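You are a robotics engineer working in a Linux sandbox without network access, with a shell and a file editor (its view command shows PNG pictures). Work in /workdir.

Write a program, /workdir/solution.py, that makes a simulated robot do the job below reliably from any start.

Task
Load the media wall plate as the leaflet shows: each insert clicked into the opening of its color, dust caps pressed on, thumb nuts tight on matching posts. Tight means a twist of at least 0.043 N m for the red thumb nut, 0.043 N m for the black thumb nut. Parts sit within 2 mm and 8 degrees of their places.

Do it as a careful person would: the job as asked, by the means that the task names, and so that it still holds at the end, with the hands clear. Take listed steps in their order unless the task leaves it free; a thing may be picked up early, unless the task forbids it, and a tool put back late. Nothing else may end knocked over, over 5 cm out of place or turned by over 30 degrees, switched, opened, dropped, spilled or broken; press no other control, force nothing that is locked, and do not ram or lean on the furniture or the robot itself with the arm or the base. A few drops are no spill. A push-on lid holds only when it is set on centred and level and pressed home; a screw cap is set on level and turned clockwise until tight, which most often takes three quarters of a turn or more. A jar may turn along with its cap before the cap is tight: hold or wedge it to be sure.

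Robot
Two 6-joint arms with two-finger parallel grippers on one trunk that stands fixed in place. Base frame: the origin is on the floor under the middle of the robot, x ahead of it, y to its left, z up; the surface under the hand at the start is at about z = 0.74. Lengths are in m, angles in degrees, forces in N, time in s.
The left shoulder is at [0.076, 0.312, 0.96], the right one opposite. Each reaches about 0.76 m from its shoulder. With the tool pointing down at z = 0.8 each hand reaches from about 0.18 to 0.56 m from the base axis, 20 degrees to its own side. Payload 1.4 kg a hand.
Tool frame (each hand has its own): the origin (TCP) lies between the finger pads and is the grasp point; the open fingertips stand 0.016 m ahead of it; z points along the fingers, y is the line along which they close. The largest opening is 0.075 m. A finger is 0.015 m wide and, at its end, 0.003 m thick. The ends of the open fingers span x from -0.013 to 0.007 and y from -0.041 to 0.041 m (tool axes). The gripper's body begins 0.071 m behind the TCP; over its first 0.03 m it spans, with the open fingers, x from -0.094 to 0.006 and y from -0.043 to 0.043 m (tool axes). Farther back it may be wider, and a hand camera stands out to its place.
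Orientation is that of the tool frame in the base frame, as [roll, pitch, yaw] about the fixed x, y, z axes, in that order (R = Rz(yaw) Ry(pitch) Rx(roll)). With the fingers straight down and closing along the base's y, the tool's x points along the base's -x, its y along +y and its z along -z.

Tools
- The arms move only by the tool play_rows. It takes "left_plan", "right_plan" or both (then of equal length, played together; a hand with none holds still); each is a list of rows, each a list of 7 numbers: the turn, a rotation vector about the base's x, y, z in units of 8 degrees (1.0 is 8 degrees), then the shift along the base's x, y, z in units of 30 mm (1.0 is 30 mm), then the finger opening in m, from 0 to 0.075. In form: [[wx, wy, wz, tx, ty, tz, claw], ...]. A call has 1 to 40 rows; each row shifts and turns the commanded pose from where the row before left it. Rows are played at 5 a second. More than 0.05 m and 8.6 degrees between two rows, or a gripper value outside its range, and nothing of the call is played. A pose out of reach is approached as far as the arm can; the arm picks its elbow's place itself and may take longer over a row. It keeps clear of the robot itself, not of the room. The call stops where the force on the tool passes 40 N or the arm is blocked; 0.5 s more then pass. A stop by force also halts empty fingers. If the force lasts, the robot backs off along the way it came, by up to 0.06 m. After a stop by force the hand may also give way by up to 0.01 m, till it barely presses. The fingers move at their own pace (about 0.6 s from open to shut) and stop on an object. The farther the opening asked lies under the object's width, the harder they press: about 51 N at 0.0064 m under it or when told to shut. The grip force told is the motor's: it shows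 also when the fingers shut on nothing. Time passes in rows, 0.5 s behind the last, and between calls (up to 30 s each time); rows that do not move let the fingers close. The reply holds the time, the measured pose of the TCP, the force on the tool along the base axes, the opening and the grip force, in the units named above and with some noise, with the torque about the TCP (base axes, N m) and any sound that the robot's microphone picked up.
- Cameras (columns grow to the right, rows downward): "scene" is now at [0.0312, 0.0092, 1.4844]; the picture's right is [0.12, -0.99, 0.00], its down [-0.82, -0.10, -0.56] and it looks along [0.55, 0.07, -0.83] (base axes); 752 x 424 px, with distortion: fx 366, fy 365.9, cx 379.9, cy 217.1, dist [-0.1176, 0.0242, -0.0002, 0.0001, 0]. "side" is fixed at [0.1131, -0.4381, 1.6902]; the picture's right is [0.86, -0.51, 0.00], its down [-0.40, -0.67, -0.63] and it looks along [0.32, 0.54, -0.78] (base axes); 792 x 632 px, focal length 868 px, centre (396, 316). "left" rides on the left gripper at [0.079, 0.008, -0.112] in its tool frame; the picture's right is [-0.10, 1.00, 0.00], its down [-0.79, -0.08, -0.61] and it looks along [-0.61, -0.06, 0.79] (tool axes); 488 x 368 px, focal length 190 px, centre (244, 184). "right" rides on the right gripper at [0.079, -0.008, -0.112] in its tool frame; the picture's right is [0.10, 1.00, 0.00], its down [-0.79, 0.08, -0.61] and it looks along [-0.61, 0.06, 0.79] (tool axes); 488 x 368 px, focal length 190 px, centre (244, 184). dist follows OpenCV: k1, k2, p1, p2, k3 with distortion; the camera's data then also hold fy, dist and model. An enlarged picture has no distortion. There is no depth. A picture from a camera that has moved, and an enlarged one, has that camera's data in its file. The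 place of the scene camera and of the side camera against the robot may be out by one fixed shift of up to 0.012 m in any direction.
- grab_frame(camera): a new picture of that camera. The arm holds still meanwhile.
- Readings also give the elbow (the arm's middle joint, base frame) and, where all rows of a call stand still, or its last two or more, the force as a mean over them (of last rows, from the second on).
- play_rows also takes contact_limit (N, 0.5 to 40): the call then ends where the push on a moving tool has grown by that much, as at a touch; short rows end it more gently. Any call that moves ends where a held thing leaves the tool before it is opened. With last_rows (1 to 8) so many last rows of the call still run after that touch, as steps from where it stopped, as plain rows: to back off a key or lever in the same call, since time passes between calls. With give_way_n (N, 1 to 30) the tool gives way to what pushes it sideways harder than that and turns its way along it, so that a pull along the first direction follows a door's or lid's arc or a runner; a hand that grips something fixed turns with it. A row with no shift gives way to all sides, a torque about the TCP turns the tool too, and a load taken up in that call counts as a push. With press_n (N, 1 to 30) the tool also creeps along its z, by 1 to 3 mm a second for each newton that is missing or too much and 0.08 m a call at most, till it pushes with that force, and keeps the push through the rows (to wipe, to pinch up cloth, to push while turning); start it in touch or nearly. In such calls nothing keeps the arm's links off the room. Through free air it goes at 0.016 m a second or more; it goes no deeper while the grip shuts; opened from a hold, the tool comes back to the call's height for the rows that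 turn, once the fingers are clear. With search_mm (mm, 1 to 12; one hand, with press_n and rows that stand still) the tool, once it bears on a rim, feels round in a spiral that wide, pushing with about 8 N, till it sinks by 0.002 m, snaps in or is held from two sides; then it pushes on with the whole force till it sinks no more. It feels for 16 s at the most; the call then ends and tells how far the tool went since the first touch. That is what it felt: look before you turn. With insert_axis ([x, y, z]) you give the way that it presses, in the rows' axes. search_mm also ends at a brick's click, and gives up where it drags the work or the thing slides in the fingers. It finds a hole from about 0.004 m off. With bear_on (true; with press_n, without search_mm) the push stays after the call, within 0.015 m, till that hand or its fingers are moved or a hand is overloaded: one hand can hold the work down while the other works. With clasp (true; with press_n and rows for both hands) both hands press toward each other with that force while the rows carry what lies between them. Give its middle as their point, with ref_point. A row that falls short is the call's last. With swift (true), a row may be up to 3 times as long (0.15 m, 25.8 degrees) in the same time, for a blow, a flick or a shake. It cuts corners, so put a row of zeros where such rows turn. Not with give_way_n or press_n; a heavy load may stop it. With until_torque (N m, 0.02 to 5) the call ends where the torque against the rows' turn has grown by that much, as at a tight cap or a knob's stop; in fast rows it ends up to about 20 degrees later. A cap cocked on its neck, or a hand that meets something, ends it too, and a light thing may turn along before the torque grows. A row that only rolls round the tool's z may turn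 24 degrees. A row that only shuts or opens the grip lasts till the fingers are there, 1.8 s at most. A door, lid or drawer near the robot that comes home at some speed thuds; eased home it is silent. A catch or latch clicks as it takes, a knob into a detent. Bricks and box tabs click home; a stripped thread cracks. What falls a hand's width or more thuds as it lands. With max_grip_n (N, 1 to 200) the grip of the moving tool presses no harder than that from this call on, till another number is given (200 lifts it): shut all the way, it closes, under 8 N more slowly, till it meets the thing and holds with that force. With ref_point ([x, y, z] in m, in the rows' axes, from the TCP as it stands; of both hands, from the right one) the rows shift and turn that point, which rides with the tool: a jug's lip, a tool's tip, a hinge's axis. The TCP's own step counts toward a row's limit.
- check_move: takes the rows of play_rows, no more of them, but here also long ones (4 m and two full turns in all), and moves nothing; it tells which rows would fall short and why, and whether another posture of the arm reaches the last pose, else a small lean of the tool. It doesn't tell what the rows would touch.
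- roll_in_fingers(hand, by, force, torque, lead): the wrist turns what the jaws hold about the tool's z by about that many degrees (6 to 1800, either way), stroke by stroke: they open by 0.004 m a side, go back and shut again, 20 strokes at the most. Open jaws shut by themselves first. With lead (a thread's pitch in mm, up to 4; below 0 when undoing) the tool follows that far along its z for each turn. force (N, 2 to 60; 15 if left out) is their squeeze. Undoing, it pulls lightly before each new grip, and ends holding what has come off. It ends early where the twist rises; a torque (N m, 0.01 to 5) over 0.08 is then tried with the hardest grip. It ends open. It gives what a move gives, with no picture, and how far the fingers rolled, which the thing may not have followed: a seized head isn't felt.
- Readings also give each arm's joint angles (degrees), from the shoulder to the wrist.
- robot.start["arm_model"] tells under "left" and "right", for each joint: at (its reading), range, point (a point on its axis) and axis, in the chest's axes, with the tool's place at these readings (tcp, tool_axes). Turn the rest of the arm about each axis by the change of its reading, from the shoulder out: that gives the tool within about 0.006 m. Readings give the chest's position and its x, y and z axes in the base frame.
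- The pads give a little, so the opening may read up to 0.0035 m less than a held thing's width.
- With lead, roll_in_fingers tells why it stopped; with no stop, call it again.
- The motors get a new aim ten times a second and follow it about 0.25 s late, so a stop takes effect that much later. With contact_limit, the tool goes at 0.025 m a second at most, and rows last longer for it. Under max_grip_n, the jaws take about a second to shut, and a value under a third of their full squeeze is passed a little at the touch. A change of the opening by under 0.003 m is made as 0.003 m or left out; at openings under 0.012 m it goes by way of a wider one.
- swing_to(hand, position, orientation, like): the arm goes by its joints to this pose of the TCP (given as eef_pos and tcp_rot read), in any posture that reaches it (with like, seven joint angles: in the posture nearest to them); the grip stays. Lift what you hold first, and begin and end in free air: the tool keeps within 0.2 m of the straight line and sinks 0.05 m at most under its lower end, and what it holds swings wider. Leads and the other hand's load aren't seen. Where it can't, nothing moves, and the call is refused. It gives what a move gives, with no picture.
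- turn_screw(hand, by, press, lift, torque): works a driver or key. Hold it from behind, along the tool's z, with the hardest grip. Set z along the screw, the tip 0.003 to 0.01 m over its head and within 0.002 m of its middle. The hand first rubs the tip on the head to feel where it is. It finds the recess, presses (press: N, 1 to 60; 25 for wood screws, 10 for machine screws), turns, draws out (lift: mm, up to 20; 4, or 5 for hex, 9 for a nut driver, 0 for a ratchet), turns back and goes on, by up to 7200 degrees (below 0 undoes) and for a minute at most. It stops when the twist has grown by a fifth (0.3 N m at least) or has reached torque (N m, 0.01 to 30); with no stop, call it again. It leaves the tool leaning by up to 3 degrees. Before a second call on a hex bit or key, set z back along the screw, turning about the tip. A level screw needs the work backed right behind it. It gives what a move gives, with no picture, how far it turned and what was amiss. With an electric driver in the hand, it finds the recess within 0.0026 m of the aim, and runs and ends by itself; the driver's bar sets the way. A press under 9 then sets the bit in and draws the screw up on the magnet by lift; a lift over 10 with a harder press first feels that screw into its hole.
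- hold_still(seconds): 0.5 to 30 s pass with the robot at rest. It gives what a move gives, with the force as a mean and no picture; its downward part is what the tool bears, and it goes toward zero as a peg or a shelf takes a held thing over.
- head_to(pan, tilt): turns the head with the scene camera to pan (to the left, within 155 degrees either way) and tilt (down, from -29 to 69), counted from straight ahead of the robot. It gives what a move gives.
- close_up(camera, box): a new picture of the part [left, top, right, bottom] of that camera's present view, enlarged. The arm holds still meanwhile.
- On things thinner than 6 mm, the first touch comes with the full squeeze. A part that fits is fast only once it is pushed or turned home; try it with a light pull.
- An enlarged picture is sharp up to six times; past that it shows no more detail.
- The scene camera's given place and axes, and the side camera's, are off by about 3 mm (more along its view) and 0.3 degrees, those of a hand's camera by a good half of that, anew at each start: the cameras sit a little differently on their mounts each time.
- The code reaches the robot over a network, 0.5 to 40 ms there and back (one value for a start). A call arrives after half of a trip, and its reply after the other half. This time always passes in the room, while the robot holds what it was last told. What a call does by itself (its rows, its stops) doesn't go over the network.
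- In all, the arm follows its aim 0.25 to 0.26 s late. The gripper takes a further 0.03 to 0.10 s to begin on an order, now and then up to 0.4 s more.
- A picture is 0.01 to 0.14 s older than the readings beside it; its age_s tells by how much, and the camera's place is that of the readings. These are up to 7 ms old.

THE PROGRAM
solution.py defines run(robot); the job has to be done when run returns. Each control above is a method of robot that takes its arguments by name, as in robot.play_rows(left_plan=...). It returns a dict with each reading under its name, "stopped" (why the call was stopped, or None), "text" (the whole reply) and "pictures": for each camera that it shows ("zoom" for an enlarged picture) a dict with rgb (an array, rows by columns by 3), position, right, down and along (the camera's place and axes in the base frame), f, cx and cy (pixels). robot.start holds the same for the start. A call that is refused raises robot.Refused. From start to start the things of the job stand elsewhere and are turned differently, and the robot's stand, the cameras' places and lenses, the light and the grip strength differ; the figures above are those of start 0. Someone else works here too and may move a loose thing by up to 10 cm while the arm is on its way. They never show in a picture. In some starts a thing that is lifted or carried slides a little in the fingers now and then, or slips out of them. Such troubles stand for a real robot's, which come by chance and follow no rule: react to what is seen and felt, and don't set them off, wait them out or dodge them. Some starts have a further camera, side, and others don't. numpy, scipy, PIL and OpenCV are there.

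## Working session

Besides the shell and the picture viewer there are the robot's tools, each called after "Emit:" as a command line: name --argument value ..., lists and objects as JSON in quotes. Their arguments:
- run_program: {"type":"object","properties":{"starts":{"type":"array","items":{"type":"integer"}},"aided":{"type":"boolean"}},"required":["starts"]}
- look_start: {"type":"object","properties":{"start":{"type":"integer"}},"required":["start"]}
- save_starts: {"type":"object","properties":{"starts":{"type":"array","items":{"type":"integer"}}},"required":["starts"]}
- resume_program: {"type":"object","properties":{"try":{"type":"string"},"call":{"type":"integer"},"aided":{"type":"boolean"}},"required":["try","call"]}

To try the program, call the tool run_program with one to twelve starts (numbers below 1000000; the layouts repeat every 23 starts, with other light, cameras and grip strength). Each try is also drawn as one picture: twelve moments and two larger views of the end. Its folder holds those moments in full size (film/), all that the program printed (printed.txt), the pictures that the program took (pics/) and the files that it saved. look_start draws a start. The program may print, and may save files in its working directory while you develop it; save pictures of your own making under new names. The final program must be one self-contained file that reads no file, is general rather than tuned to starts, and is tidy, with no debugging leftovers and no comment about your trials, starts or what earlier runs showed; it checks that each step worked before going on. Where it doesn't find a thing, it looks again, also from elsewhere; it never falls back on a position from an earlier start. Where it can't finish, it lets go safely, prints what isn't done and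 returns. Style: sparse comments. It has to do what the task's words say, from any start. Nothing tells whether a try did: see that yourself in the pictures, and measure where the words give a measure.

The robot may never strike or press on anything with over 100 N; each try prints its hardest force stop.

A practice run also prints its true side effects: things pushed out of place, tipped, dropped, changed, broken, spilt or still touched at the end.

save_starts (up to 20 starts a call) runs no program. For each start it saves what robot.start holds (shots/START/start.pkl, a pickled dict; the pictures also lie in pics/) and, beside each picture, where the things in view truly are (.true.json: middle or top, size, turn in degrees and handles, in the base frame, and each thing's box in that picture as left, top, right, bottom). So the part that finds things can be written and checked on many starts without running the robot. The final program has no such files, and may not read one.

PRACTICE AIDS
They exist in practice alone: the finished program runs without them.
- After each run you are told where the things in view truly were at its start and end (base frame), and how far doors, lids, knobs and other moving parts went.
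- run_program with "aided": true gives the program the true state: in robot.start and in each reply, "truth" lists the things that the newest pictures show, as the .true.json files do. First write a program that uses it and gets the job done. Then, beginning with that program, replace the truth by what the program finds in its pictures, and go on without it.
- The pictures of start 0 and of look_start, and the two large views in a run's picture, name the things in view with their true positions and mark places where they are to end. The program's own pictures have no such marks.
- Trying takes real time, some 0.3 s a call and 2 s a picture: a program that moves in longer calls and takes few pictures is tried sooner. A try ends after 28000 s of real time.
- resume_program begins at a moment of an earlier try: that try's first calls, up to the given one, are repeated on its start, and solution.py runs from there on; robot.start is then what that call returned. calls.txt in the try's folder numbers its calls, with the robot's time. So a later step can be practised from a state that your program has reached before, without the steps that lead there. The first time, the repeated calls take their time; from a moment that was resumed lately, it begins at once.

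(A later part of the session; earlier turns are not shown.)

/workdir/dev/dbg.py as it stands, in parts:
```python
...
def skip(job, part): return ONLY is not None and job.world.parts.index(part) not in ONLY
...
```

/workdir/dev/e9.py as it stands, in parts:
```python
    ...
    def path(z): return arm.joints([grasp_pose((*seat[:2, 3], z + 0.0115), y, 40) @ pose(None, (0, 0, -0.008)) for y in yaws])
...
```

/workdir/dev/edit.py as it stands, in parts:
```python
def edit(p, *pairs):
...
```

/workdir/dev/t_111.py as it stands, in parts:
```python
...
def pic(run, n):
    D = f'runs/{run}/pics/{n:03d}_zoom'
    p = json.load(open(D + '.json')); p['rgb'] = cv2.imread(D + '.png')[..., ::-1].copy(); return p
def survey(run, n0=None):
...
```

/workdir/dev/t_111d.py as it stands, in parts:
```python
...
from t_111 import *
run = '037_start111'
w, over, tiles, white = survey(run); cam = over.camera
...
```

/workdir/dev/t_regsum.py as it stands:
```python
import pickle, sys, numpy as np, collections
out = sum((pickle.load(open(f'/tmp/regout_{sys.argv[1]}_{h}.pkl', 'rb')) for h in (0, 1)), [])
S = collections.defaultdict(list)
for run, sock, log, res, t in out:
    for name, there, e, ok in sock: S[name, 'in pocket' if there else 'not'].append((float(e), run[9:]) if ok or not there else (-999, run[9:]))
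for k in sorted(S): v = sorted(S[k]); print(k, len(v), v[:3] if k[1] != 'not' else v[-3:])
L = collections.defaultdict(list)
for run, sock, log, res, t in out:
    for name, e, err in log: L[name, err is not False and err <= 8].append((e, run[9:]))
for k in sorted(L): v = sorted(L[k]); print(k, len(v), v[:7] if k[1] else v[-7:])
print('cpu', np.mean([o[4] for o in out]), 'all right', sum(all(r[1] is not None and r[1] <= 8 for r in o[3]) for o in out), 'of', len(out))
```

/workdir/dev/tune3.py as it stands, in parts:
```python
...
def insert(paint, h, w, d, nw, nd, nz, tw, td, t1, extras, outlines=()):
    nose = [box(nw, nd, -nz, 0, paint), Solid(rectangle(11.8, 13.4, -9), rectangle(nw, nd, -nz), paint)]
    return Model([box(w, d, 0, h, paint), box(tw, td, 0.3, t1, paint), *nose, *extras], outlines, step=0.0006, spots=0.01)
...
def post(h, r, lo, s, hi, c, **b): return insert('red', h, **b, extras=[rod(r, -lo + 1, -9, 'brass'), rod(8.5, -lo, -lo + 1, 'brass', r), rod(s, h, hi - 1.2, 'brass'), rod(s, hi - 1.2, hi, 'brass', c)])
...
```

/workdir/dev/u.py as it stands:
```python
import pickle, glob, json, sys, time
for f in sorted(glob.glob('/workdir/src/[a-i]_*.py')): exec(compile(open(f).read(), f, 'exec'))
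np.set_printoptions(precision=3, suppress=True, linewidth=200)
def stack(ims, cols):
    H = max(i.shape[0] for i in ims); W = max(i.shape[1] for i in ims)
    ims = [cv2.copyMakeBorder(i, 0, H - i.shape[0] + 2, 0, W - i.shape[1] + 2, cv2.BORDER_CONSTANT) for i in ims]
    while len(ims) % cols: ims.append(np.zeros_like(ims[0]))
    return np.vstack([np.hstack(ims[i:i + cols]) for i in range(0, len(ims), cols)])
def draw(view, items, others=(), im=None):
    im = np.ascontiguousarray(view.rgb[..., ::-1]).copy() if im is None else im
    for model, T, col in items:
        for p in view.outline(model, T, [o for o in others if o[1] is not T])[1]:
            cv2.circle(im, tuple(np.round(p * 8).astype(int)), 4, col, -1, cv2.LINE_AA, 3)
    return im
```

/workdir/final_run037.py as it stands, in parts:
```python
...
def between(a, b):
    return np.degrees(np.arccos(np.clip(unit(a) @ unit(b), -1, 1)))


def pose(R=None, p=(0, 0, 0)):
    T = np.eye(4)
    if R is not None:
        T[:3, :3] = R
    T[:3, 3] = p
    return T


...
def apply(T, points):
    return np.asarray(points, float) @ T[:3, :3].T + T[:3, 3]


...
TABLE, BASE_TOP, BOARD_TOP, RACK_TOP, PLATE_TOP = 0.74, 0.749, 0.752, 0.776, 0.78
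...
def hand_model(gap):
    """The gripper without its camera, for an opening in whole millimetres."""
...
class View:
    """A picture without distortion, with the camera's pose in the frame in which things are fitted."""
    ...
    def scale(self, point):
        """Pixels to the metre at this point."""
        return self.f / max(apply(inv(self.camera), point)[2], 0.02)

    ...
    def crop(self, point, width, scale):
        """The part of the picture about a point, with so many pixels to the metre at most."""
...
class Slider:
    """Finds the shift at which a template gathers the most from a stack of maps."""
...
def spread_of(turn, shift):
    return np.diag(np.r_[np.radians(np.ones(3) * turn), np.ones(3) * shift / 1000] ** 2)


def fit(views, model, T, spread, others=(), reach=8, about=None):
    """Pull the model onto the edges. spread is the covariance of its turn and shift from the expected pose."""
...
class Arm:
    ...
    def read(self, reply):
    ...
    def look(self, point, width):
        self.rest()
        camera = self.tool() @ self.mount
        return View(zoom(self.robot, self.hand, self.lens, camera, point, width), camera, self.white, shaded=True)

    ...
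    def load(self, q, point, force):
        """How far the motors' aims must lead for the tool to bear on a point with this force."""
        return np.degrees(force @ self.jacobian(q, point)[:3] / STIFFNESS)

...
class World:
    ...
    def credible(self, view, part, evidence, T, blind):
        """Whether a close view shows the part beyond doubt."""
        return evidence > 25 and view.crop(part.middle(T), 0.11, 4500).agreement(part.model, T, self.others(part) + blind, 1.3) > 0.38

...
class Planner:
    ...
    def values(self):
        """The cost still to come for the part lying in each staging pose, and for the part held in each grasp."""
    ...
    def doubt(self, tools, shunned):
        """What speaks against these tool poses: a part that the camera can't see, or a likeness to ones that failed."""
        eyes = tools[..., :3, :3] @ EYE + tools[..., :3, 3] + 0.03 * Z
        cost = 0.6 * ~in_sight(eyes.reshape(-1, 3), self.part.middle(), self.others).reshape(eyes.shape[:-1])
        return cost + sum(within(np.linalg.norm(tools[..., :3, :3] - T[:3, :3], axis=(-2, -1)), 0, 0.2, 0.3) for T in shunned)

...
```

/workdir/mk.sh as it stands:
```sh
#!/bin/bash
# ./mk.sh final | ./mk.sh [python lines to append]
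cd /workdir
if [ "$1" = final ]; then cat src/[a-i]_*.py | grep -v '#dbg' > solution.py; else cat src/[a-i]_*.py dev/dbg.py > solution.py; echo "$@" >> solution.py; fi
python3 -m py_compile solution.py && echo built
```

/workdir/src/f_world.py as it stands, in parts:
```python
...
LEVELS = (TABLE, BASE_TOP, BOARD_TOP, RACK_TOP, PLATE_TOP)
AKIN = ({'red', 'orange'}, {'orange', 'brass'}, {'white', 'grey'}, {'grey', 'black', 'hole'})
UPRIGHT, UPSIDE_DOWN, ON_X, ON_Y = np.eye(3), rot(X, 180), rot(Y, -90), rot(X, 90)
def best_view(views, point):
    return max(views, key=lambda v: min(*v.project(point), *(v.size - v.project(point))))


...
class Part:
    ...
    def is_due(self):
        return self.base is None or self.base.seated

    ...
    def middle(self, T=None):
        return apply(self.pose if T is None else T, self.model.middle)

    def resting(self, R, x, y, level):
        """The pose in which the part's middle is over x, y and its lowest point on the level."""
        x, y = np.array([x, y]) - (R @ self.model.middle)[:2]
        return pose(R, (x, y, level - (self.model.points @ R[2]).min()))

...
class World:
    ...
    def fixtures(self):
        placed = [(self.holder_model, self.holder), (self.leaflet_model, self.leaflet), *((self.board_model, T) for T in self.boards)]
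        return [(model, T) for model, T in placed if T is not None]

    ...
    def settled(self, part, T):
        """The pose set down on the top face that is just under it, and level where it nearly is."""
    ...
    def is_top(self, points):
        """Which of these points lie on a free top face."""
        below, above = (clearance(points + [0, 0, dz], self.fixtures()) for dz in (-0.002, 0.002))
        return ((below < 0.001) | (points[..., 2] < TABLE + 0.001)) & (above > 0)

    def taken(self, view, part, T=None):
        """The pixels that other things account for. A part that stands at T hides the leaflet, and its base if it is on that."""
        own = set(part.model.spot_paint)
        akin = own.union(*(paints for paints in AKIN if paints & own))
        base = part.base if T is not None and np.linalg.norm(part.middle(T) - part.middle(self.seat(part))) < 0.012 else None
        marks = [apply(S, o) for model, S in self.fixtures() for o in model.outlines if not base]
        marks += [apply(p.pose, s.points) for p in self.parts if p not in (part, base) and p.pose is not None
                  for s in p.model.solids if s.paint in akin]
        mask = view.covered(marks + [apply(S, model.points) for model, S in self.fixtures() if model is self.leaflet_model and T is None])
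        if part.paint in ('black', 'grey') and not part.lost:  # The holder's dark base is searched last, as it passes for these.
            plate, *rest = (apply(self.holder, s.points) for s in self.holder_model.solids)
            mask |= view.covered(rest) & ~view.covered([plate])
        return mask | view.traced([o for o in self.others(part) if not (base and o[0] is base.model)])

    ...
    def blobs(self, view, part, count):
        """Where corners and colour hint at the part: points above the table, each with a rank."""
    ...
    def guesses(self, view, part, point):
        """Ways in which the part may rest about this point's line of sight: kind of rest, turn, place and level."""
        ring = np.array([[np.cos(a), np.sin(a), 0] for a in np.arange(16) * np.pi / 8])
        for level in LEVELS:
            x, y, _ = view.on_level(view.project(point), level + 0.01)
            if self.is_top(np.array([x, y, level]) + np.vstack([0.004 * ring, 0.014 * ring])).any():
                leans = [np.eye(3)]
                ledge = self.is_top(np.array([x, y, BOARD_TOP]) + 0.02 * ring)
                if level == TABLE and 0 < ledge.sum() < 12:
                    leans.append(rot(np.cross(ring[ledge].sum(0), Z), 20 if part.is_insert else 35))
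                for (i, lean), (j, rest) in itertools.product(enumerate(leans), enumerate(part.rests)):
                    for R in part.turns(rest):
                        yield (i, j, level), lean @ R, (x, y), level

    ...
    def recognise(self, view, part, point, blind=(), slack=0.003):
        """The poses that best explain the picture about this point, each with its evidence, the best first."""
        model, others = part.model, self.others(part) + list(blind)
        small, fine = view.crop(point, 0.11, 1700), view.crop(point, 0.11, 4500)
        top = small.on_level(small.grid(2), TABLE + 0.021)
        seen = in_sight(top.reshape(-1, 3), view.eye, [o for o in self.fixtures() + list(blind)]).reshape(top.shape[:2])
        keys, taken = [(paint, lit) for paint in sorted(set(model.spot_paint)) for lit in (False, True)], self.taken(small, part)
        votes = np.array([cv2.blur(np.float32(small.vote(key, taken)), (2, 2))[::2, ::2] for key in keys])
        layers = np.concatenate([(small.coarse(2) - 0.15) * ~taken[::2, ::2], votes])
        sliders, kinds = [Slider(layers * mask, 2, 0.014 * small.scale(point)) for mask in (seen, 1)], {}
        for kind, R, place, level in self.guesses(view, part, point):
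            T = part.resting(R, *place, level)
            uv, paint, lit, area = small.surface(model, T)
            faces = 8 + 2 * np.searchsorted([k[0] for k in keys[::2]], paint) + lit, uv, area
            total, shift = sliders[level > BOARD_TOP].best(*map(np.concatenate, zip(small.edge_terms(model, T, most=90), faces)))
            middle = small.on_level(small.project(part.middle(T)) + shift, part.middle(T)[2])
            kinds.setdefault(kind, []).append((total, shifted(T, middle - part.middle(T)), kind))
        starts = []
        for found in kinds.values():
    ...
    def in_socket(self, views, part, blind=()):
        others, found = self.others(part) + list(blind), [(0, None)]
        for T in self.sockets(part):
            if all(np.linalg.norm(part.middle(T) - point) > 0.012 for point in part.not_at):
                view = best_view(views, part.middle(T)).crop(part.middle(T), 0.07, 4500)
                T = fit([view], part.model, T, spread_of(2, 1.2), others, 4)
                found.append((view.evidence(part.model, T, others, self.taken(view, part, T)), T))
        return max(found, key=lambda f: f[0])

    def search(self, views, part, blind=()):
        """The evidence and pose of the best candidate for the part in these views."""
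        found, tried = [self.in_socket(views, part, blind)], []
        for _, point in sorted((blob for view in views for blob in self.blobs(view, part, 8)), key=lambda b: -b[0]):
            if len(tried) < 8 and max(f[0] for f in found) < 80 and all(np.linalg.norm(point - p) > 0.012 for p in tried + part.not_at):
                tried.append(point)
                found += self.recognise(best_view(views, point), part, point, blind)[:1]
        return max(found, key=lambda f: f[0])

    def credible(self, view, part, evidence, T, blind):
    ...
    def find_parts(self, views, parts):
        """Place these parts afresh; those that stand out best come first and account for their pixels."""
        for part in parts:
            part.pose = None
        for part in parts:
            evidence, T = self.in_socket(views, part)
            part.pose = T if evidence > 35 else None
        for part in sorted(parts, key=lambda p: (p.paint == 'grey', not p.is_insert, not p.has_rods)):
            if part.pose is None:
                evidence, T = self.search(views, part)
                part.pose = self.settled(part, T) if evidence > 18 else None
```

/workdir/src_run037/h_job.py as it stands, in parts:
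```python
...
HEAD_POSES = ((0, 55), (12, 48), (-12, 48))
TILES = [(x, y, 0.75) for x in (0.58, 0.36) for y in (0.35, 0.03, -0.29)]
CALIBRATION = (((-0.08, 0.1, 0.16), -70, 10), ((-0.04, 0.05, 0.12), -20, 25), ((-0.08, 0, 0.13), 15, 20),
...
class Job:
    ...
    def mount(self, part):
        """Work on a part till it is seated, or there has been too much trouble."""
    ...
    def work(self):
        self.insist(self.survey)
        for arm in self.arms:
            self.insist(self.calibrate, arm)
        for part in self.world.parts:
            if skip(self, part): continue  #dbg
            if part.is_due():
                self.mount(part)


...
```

```bash
cd /workdir && python3 - <<'EOF'
import sys; sys.path.insert(0, 'dev')
from edit import edit
edit('src/f_world.py',
("""    def resting(self, R, x, y, level):
""", """    def doubt(self, T):
        \"\"\"The evidence that this pose loses because the part has been sought there in vain.\"\"\"
        return 30 * sum(np.linalg.norm(self.middle(T) - point) < 0.015 for point in self.not_at)

    def resting(self, R, x, y, level):
"""),
("""        marks = [apply(S, o) for model, S in self.fixtures() for o in model.outlines if not base]
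""", """        marks = [apply(S, o) for model, S in self.fixtures() for o in model.outlines
                 if not base and (model is not self.board_model or 'hole' in akin)]
"""),
("""            if all(np.linalg.norm(part.middle(T) - point) > 0.012 for point in part.not_at):
                view = best_view(views, part.middle(T)).crop(part.middle(T), 0.07, 4500)
                T = fit([view], part.model, T, spread_of(2, 1.2), others, 4)
                found.append((view.evidence(part.model, T, others, self.taken(view, part, T)), T))
""", """            view = best_view(views, part.middle(T)).crop(part.middle(T), 0.07, 4500)
            T = fit([view], part.model, T, spread_of(2, 1.2), others, 4)
            found.append((view.evidence(part.model, T, others, self.taken(view, part, T)) - part.doubt(T), T))
"""),
("""        found, tried = [self.in_socket(views, part, blind)], []
        for _, point in sorted((blob for view in views for blob in self.blobs(view, part, 8)), key=lambda b: -b[0]):
            if len(tried) < 8 and max(f[0] for f in found) < 80 and all(np.linalg.norm(point - p) > 0.012 for p in tried + part.not_at):
                tried.append(point)
                found += self.recognise(best_view(views, point), part, point, blind)[:1]
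        return max(found, key=lambda f: f[0])
""", """        def about(point):
            return [(evidence - part.doubt(T), T) for evidence, T in self.recognise(best_view(views, point), part, point, blind)]

        socket, found, tried = self.in_socket(views, part, blind), [], []
        for _, point in sorted((blob for view in views for blob in self.blobs(view, part, 8)), key=lambda b: -b[0]):
            enough = len(tried) == 8 + len(part.not_at) or max(f[0] for f in [socket, *found]) > 80
            if not enough and all(np.linalg.norm(point - p) > 0.012 for p in tried):
                tried.append(point)
                found += about(point)
        if found and max(f[0] for f in [socket, *found]) < STRONG:  # A blob may mark just one end of the part.
            found += about(part.middle(max(found, key=lambda f: f[0])[1]))
        return max([socket, *found], key=lambda f: f[0])
"""),
("""            part.pose = T if evidence > 35 else None
        for part in sorted(parts, key=lambda p: (p.paint == 'grey', not p.is_insert, not p.has_rods)):
            if part.pose is None:
                evidence, T = self.search(views, part)
                part.pose = self.settled(part, T) if evidence > 18 else None
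""", """            part.pose = T if evidence > (25 if part.is_insert else 35) else None
        parts = sorted(parts, key=lambda p: (p.paint == 'grey', not p.is_insert, not p.has_rods))
        for least, part in itertools.product((STRONG, WEAK), parts):
            if part.pose is None:
                evidence, T = self.search(views, part)
                part.pose = self.settled(part, T) if evidence > least else None
                part.last_seen = part.middle() if evidence > STRONG else part.last_seen
"""),
("""AKIN = (""", """STRONG, WEAK = 50, 18  # Evidence that leaves little doubt, and evidence that is worth a closer look.
AKIN = ("""))
edit('src/h_job.py',
("for x in (0.58, 0.36) for y", "for x in (0.58, 0.4) for y"),
("""        for part in self.world.parts:
            if skip(self, part): continue  #dbg
            if part.is_due():
                self.mount(part)
""", """        for _, group in itertools.groupby(self.world.parts, lambda part: (part.is_cap, part.is_nut)):
            for part in 2 * list(group):  # A part that was given up gets another turn once its fellows are out of the way.
                if skip(self, part): continue  #dbg
                if part.is_due() and not part.seated:
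                    self.mount(part)
"""))
EOF
(timeout 560 python3 dev/t_reg.py src 0 > /tmp/r0.txt 2>&1 &  timeout 560 python3 dev/t_reg.py src 1 > /tmp/r1.txt 2>&1; wait); sort /tmp/r0.txt /tmp/r1.txt | grep -v '\[\]'; python3 dev/t_regsum.py src
```

```text
033_start64 12s [('black thumb nut', None)]
034_start87 10s [('black thumb nut', None)]
034_start88 10s [('black speaker post', None)]
037_start110 12s [('black thumb nut', None)]
('black speaker post', 'in pocket') 5 [(42.8, '47'), (43.1, '100'), (45.5, '54')]
('black speaker post', 'not') 55 [(0.0, '97'), (0.0, '98'), (0.0, '99')]
('blue data jack', 'in pocket') 60 [(86.9, '59'), (88.8, '104'), (91.9, '105')]
('grey video coupler', 'in pocket') 60 [(48.4, '104'), (56.7, '83'), (57.1, '96')]
('orange data jack', 'in pocket') 60 [(89.6, '96'), (92.4, '104'), (92.9, '58')]
('red speaker post', 'in pocket') 19 [(83.7, '99'), (84.6, '83'), (84.7, '84')]
('red speaker post', 'not') 41 [(0.0, '96'), (0.0, '97'), (0.0, '98')]
('white coax coupler', 'in pocket') 13 [(63.9, '110'), (64.1, '65'), (64.5, '82')]
('white coax coupler', 'not') 47 [(0.0, '97'), (0.0, '98'), (0.0, '99')]
('black speaker post', False) 2 [(0, '88'), (0, '88')]
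('black speaker post', True) 54 [(68, '99'), (71, '76'), (72, '53'), (91, '55'), (105, '101'), (115, '83'), (125, '78')]
('black thumb nut', False) 6 [(7, '110'), (7, '110'), (7, '64'), (7, '64'), (9, '87'), (9, '87')]
('black thumb nut', True) 59 [(36, '98'), (36, '98'), (49, '52'), (49, '52'), (57, '81'), (58, '58'), (60, '104')]
('dust cap', True) 120 [(65, '71'), (68, '48'), (69, '94'), (84, '69'), (89, '21'), (95, '84'), (101, '107')]
('red speaker post', True) 41 [(76, '51'), (79, '97'), (87, '74'), (145, '62'), (146, '104'), (147, '103'), (148, '57')]
('red thumb nut', True) 64 [(35, '85'), (35, '85'), (37, '108'), (37, '108'), (39, '62'), (39, '62'), (43, '107')]
('white coax coupler', True) 47 [(60, '58'), (64, '104'), (68, '81'), (97, '54'), (97, '83'), (98, '93'), (102, '47')]
cpu 8.601721576333334 all right 56 of 60
```

```bash
cd /workdir && cat > dev/t_111e.py <<'EOF'
import sys, os; sys.path.insert(0, 'dev')
from t_111 import *
for run, n0s in (('034_start88', (12,)), ('033_start65', (12,)), ('037_start111', (12, 720, 862))):
    w, over, tiles, white = survey(run); cam = over.camera; post = w.parts[5]
    for n0 in n0s:
        tiles = [View(pic(run, n), cam, white) for n in range(n0 + 2, n0 + 8)]
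        rec = w.recognise
        def spy(v, part, point, blind=()):
            res = World.recognise(w, v, part, point, blind); print('     ', point, tiles.index(v), [(round(e), post.middle(T), round(between(T[:3, 2], Z))) for e, T in res[:2]]); return res
        w.recognise = spy
        e, T = w.search(tiles, post); print(run, n0, round(e), T is not None and post.middle(T))
EOF
python3 dev/t_111e.py
```

```text
      [ 0.459 -0.176  0.758] 5 []
      [ 0.526 -0.191  0.758] 2 [(-51, array([ 0.52 , -0.194,  0.763]), 90), (-75, array([ 0.512, -0.192,  0.763]), 90)]
      [0.485 0.311 0.758] 0 [(-94, array([0.483, 0.303, 0.751]), 90), (-113, array([0.479, 0.325, 0.752]), 109)]
      [0.621 0.367 0.758] 0 [(-55, array([0.596, 0.344, 0.777]), 1), (-68, array([0.58 , 0.339, 0.787]), 90)]
      [0.503 0.25  0.758] 0 [(-116, array([0.498, 0.244, 0.763]), 90), (-117, array([0.503, 0.245, 0.76 ]), 90)]
      [0.472 0.333 0.758] 0 [(-80, array([0.461, 0.322, 0.751]), 90), (-87, array([0.461, 0.321, 0.751]), 90)]
      [ 0.546 -0.12   0.758] 1 [(-115, array([ 0.542, -0.113,  0.76 ]), 89)]
      [ 0.546 -0.103  0.758] 1 []
      [ 0.52  -0.194  0.763] 2 [(-42, array([ 0.52 , -0.195,  0.763]), 90), (-66, array([ 0.524, -0.192,  0.76 ]), 90)]
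034_start88 12 0 False
      [ 0.457 -0.17   0.758] 5 [(22, array([ 0.469, -0.172,  0.751]), 90)]
      [ 0.517 -0.19   0.758] 2 [(-62, array([ 0.513, -0.184,  0.763]), 90), (-69, array([ 0.523, -0.184,  0.76 ]), 90)]
      [0.481 0.319 0.758] 0 [(-106, array([0.475, 0.308, 0.751]), 90), (-110, array([0.472, 0.308, 0.751]), 90)]
      [0.614 0.377 0.758] 0 [(-56, array([0.591, 0.352, 0.777]), 1), (-64, array([0.574, 0.345, 0.787]), 90)]
      [ 0.474 -0.159  0.758] 2 [(134, array([ 0.474, -0.17 ,  0.752]), 109), (65, array([ 0.473, -0.169,  0.754]), 110)]
033_start65 12 134 [ 0.474 -0.17   0.752]
      [ 0.443 -0.181  0.758] 5 [(-34, array([ 0.455, -0.183,  0.748]), 90)]
      [ 0.504 -0.204  0.758] 2 [(-63, array([ 0.5  , -0.197,  0.763]), 90), (-66, array([ 0.499, -0.199,  0.763]), 90)]
      [0.467 0.305 0.758] 0 [(-77, array([0.459, 0.294, 0.751]), 90), (-81, array([0.457, 0.317, 0.748]), 90)]
      [0.599 0.362 0.758] 0 [(-58, array([0.578, 0.337, 0.777]), 1), (-67, array([0.561, 0.33 , 0.787]), 90)]
      [0.485 0.242 0.758] 0 [(-119, array([0.485, 0.238, 0.76 ]), 90), (-121, array([0.481, 0.239, 0.763]), 90)]
      [ 0.46  -0.174  0.758] 5 [(128, array([ 0.46 , -0.184,  0.752]), 109), (58, array([ 0.459, -0.183,  0.754]), 110)]
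037_start111 12 128 [ 0.46  -0.184  0.752]
      [ 0.443 -0.182  0.758] 5 []
      [ 0.501 -0.203  0.758] 2 [(-63, array([ 0.498, -0.198,  0.763]), 90), (-64, array([ 0.498, -0.198,  0.763]), 90)]
      [0.467 0.305 0.758] 0 [(-78, array([0.457, 0.317, 0.748]), 90), (-79, array([0.456, 0.317, 0.748]), 90)]
      [0.485 0.24  0.758] 0 [(-116, array([0.472, 0.24 , 0.752]), 88), (-116, array([0.474, 0.238, 0.754]), 96)]
      [0.452 0.326 0.758] 3 [(-97, array([0.444, 0.315, 0.751]), 90), (-103, array([0.452, 0.314, 0.748]), 90)]
      [0.468 0.329 0.758] 0 [(-77, array([0.456, 0.317, 0.748]), 90), (-78, array([0.457, 0.317, 0.748]), 90)]
      [0.465 0.237 0.758] 0 [(-120, array([0.461, 0.243, 0.751]), 90), (-121, array([0.471, 0.24 , 0.752]), 90)]
      [ 0.53  -0.109  0.758] 1 []
      [ 0.498 -0.198  0.763] 2 [(-63, array([ 0.498, -0.198,  0.763]), 90), (-69, array([ 0.508, -0.198,  0.76 ]), 90)]
037_start111 720 0 False
      [ 0.443 -0.182  0.758] 5 [(-39, array([ 0.455, -0.182,  0.748]), 90)]
      [ 0.502 -0.204  0.758] 2 [(-62, array([ 0.498, -0.198,  0.763]), 90), (-69, array([ 0.495, -0.198,  0.763]), 90)]
      [0.467 0.305 0.758] 0 [(-79, array([0.459, 0.294, 0.751]), 90), (-80, array([0.456, 0.317, 0.748]), 90)]
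      [0.484 0.24  0.758] 0 [(-118, array([0.472, 0.241, 0.752]), 91), (-124, array([0.485, 0.237, 0.76 ]), 90)]
      [0.452 0.326 0.758] 3 [(-96, array([0.444, 0.315, 0.751]), 90), (-102, array([0.451, 0.314, 0.748]), 90)]
      [0.468 0.329 0.758] 0 [(-75, array([0.457, 0.318, 0.748]), 91), (-79, array([0.457, 0.317, 0.748]), 90)]
      [0.465 0.237 0.758] 0 [(-112, array([0.473, 0.247, 0.752]), 96), (-124, array([0.463, 0.24 , 0.751]), 90)]
      [ 0.53  -0.109  0.758] 1 []
      [ 0.455 -0.182  0.748] 5 [(107, array([ 0.46 , -0.184,  0.752]), 111), (59, array([ 0.461, -0.183,  0.753]), 118)]
037_start111 862 107 [ 0.46  -0.184  0.752]
```

```bash
cd /workdir && python3 - <<'EOF'
import sys; sys.path.insert(0, 'dev')
from edit import edit
edit('src/f_world.py',
("""                ledge = self.is_top(np.array([x, y, BOARD_TOP]) + 0.02 * ring)
""", """                near, far = (self.is_top(np.array([x, y, BOARD_TOP]) + radius * ring) for radius in (0.02, 0.04))
                ledge = far if part.has_rods and not near.any() else near
"""),
("""        sliders, kinds = [Slider(layers * mask, 2, 0.014 * small.scale(point)) for mask in (seen, 1)], {}
""", """        reach = (0.018 if part.has_rods else 0.014) * small.scale(point)
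        sliders, kinds = [Slider(layers * mask, 2, reach) for mask in (seen, 1)], {}
"""),
("""        def about(point):
            return [(evidence - part.doubt(T), T) for evidence, T in self.recognise(best_view(views, point), part, point, blind)]

        socket, found, tried = self.in_socket(views, part, blind), [], []
""", """        found, tried = [self.in_socket(views, part, blind)], []
"""),
("""            enough = len(tried) == 8 + len(part.not_at) or max(f[0] for f in [socket, *found]) > 80
""", """            enough = len(tried) == 8 + len(part.not_at) or max(f[0] for f in found) > 80
"""),
("""                found += about(point)
        if found and max(f[0] for f in [socket, *found]) < STRONG:  # A blob may mark just one end of the part.
            found += about(part.middle(max(found, key=lambda f: f[0])[1]))
        return max([socket, *found], key=lambda f: f[0])
""", """                found += [(evidence - part.doubt(T), T) for evidence, T in self.recognise(best_view(views, point), part, point, blind)]
        return max(found, key=lambda f: f[0])
"""))
EOF
python3 dev/t_111e.py; (timeout 500 python3 dev/t_reg.py src 0 > /tmp/r0.txt 2>&1 &  timeout 500 python3 dev/t_reg.py src 1 > /tmp/r1.txt 2>&1; wait); sort /tmp/r0.txt /tmp/r1.txt | grep -v '\[\]'; python3 dev/t_regsum.py src
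```

```text
      [ 0.459 -0.176  0.758] 5 [(101, array([ 0.476, -0.178,  0.752]), 109), (88, array([ 0.478, -0.177,  0.752]), 120)]
034_start88 12 101 [ 0.476 -0.178  0.752]
      [ 0.457 -0.17   0.758] 5 [(82, array([ 0.474, -0.17 ,  0.752]), 110), (25, array([ 0.473, -0.169,  0.754]), 111)]
033_start65 12 82 [ 0.474 -0.17   0.752]
      [ 0.443 -0.181  0.758] 5 [(128, array([ 0.46 , -0.184,  0.752]), 109), (58, array([ 0.459, -0.183,  0.754]), 110)]
037_start111 12 128 [ 0.46  -0.184  0.752]
      [ 0.443 -0.182  0.758] 5 [(107, array([ 0.46 , -0.184,  0.752]), 111), (44, array([ 0.46 , -0.182,  0.753]), 61)]
037_start111 720 107 [ 0.46  -0.184  0.752]
      [ 0.443 -0.182  0.758] 5 [(107, array([ 0.46 , -0.184,  0.752]), 111), (59, array([ 0.461, -0.183,  0.753]), 118)]
037_start111 862 107 [ 0.46  -0.184  0.752]
033_start64 11s [('black thumb nut', None)]
034_start87 11s [('black thumb nut', None)]
037_start110 12s [('black thumb nut', None)]
('black speaker post', 'in pocket') 5 [(42.8, '47'), (43.1, '100'), (45.5, '54')]
('black speaker post', 'not') 55 [(0.0, '97'), (0.0, '98'), (0.0, '99')]
('blue data jack', 'in pocket') 60 [(86.9, '59'), (88.8, '104'), (91.9, '105')]
('grey video coupler', 'in pocket') 60 [(48.4, '104'), (56.7, '83'), (57.1, '96')]
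('orange data jack', 'in pocket') 60 [(89.6, '96'), (92.4, '104'), (92.9, '58')]
('red speaker post', 'in pocket') 19 [(83.7, '99'), (84.6, '83'), (84.7, '84')]
('red speaker post', 'not') 41 [(0.0, '96'), (0.0, '97'), (0.0, '98')]
('white coax coupler', 'in pocket') 13 [(63.9, '110'), (64.1, '65'), (64.5, '82')]
('white coax coupler', 'not') 47 [(0.0, '97'), (0.0, '98'), (0.0, '99')]
('black speaker post', True) 55 [(68, '99'), (71, '76'), (72, '53'), (82, '65'), (91, '55'), (101, '88'), (105, '101')]
('black thumb nut', False) 6 [(7, '110'), (7, '110'), (7, '64'), (7, '64'), (9, '87'), (9, '87')]
('black thumb nut', True) 59 [(36, '98'), (36, '98'), (49, '52'), (49, '52'), (57, '81'), (58, '58'), (60, '104')]
('dust cap', True) 120 [(65, '71'), (68, '48'), (69, '94'), (84, '69'), (89, '21'), (95, '84'), (101, '107')]
('red speaker post', True) 41 [(76, '51'), (79, '97'), (87, '74'), (145, '62'), (146, '104'), (147, '103'), (148, '57')]
('red thumb nut', True) 64 [(27, '85'), (27, '85'), (37, '108'), (37, '108'), (39, '62'), (39, '62'), (43, '107')]
('white coax coupler', True) 47 [(60, '58'), (64, '104'), (68, '81'), (97, '54'), (97, '83'), (98, '93'), (102, '47')]
cpu 8.86588672175 all right 57 of 60
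```

```bash
cd /workdir; cat > dev/t_reg2.py <<'EOF'
import pickle, glob, json, sys, time, os, re
os.environ['OMP_NUM_THREADS'] = os.environ['OPENBLAS_NUM_THREADS'] = '1'
SRC = sys.argv[1]
for f in sorted(glob.glob(f'/workdir/{SRC}/[a-i]_*.py')): exec(compile(open(f).read(), f, 'exec'))
cv2.setNumThreads(1)
PL = {'blue': (-46, 21), 'white': (0, 21), 'red': (46, 21), 'orange': (-46, -21), 'grey': (0, -21), 'black': (46, -21)}
out = {}
for d in sorted(glob.glob('/workdir/runs/034_start*')):
    cur, owner = None, {}
    for l in open(d + '/out.txt'):
        for n in re.findall(r'#(\d+)', re.match(r'(#\d+)*', l).group(0)): owner[int(n)] = cur
        m = re.match(r'(?:#\d+)*([a-z][a-z ]+) \d+$', l.strip('\n'))
        if m: cur = m.group(1)
    for f in sorted(glob.glob(d + '/v*_inspect.jpg')):
        n = int(os.path.basename(f)[1:].split('_')[0])
        png, f_, c, cam, white, items, others, st = pickle.load(open(f'{d}/v{n:03d}.pkl', 'rb'))
        v = View({'rgb': cv2.imdecode(png, 1), 'f': f_, 'cx': c[0] + .5, 'cy': c[1] + .5}, cam, white, True)
        w = World(); w.holder, w.boards, w.leaflet = st['holder'], st['boards'], st['leaflet']
        for p, T, s in zip(w.parts, st['poses'], st['seated']):
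            p.pose, p.seated = T, s
            if p.is_insert: p.place = pose(None, np.r_[PL[p.paint], 0] / 1000)
        part = next(p for p in w.parts if p.name == owner[n] and not p.seated)
        a = min(st['arms'], key=lambda a: np.linalg.norm(a[1][:3, 3] - cam[:3, 3])); body = [(hand_model(round(1000 * a[2])), a[1])]
        found = w.recognise(v, part, part.middle(), body, slack=0.004)
        e, T = max(found, key=lambda f: f[0] + 3.5 * (f[1][:3, 2] @ part.pose[:3, 2]) ** 2, default=(0, None))
        out[d[-2:], n] = (part.name, e, T, T is not None and part.middle(T), T is not None and w.credible(v, part, e, T, body))
pickle.dump(out, open(f'/tmp/reg2_{SRC}.pkl', 'wb'))
EOF
(timeout 570 python3 dev/t_reg2.py src_run037 & timeout 570 python3 dev/t_reg2.py src; wait); python3 - <<'EOF'
import pickle, numpy as np, collections
A, B = (pickle.load(open(f'/tmp/reg2_{s}.pkl', 'rb')) for s in ('src_run037', 'src'))
low = collections.defaultdict(list)
for k in A:
    a, b = A[k], B[k]
    if a[4]: low[a[0]].append((round(a[1]), round(b[1])))
    if a[4] != b[4] or a[4] and (np.linalg.norm(a[3] - b[3]) > 0.0015 or a[2][:3, 2] @ b[2][:3, 2] < 0.995):
        print(k, a[0], round(a[1]), round(b[1]), a[4], b[4], np.round(1000 * (a[3] - b[3]), 1), round(a[2][:3, 2] @ b[2][:3, 2], 3))
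print(len(A), 'views; credible', sum(a[4] for a in A.values()), sum(b[4] for b in B.values()))
for k, v in low.items(): print(k, sorted(v)[:4])
EOF
```

```text
218 views; credible 212 212
blue data jack [(85, 117), (93, 130), (95, 121), (96, 120)]
orange data jack [(83, 110), (87, 126), (88, 127), (91, 125)]
white coax coupler [(34, 34), (39, 39), (48, 48), (51, 51)]
grey video coupler [(97, 97), (101, 101), (102, 102), (109, 109)]
red speaker post [(72, 72), (76, 76), (77, 77), (80, 80)]
black speaker post [(44, 44), (56, 56), (57, 57), (61, 61)]
dust cap [(99, 99), (99, 99), (100, 100), (105, 105)]
red thumb nut [(50, 50), (70, 70), (71, 71), (71, 71)]
black thumb nut [(36, 36), (51, 51), (58, 58), (60, 60)]
```

```bash
cd /workdir && ./mk.sh final && python3 dev/unused.py; diff final_run037.py solution.py; grep -c -E 'open\(|pickle|imwrite|say\(|show\(|truth|dbg' solution.py; cp solution.py final_run038.py; rm -rf src_run038; cp -r src src_run038
```

```text
built
unused local edges_seen eye
longest line 149 over 150: 0
926a927
> STRONG, WEAK = 50, 18  # Evidence that leaves little doubt, and evidence that is worth a closer look.
968a970,973
>     def doubt(self, T):
>         """The evidence that this pose loses because the part has been sought there in vain."""
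>         return 30 * sum(np.linalg.norm(self.middle(T) - point) < 0.015 for point in self.not_at)
> 
1088c1093,1094
<         marks = [apply(S, o) for model, S in self.fixtures() for o in model.outlines if not base]
---
>         marks = [apply(S, o) for model, S in self.fixtures() for o in model.outlines
>                  if not base and (model is not self.board_model or 'hole' in akin)]
1123c1129,1130
<                 ledge = self.is_top(np.array([x, y, BOARD_TOP]) + 0.02 * ring)
---
>                 near, far = (self.is_top(np.array([x, y, BOARD_TOP]) + radius * ring) for radius in (0.02, 0.04))
>                 ledge = far if part.has_rods and not near.any() else near
1144c1151,1152
<         sliders, kinds = [Slider(layers * mask, 2, 0.014 * small.scale(point)) for mask in (seen, 1)], {}
---
>         reach = (0.018 if part.has_rods else 0.014) * small.scale(point)
>         sliders, kinds = [Slider(layers * mask, 2, reach) for mask in (seen, 1)], {}
1172,1175c1180,1182
<             if all(np.linalg.norm(part.middle(T) - point) > 0.012 for point in part.not_at):
<                 view = best_view(views, part.middle(T)).crop(part.middle(T), 0.07, 4500)
<                 T = fit([view], part.model, T, spread_of(2, 1.2), others, 4)
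<                 found.append((view.evidence(part.model, T, others, self.taken(view, part, T)), T))
---
>             view = best_view(views, part.middle(T)).crop(part.middle(T), 0.07, 4500)
>             T = fit([view], part.model, T, spread_of(2, 1.2), others, 4)
>             found.append((view.evidence(part.model, T, others, self.taken(view, part, T)) - part.doubt(T), T))
1182c1189,1190
<             if len(tried) < 8 and max(f[0] for f in found) < 80 and all(np.linalg.norm(point - p) > 0.012 for p in tried + part.not_at):
---
>             enough = len(tried) == 8 + len(part.not_at) or max(f[0] for f in found) > 80
>             if not enough and all(np.linalg.norm(point - p) > 0.012 for p in tried):
1184c1192
<                 found += self.recognise(best_view(views, point), part, point, blind)[:1]
---
>                 found += [(evidence - part.doubt(T), T) for evidence, T in self.recognise(best_view(views, point), part, point, blind)]
1197,1198c1205,1207
<             part.pose = T if evidence > 35 else None
<         for part in sorted(parts, key=lambda p: (p.paint == 'grey', not p.is_insert, not p.has_rods)):
---
>             part.pose = T if evidence > (25 if part.is_insert else 35) else None
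>         parts = sorted(parts, key=lambda p: (p.paint == 'grey', not p.is_insert, not p.has_rods))
>         for least, part in itertools.product((STRONG, WEAK), parts):
1201c1210,1211
<                 part.pose = self.settled(part, T) if evidence > 18 else None
---
>                 part.pose = self.settled(part, T) if evidence > least else None
>                 part.last_seen = part.middle() if evidence > STRONG else part.last_seen
1370c1380
< TILES = [(x, y, 0.75) for x in (0.58, 0.36) for y in (0.35, 0.03, -0.29)]
---
> TILES = [(x, y, 0.75) for x in (0.58, 0.4) for y in (0.35, 0.03, -0.29)]
1935,1937c1945,1948
<         for part in self.world.parts:
<             if part.is_due():
<                 self.mount(part)
---
>         for _, group in itertools.groupby(self.world.parts, lambda part: (part.is_cap, part.is_nut)):
>             for part in 2 * list(group):  # A part that was given up gets another turn once its fellows are out of the way.
>                 if part.is_due() and not part.seated:
>                     self.mount(part)
0
```

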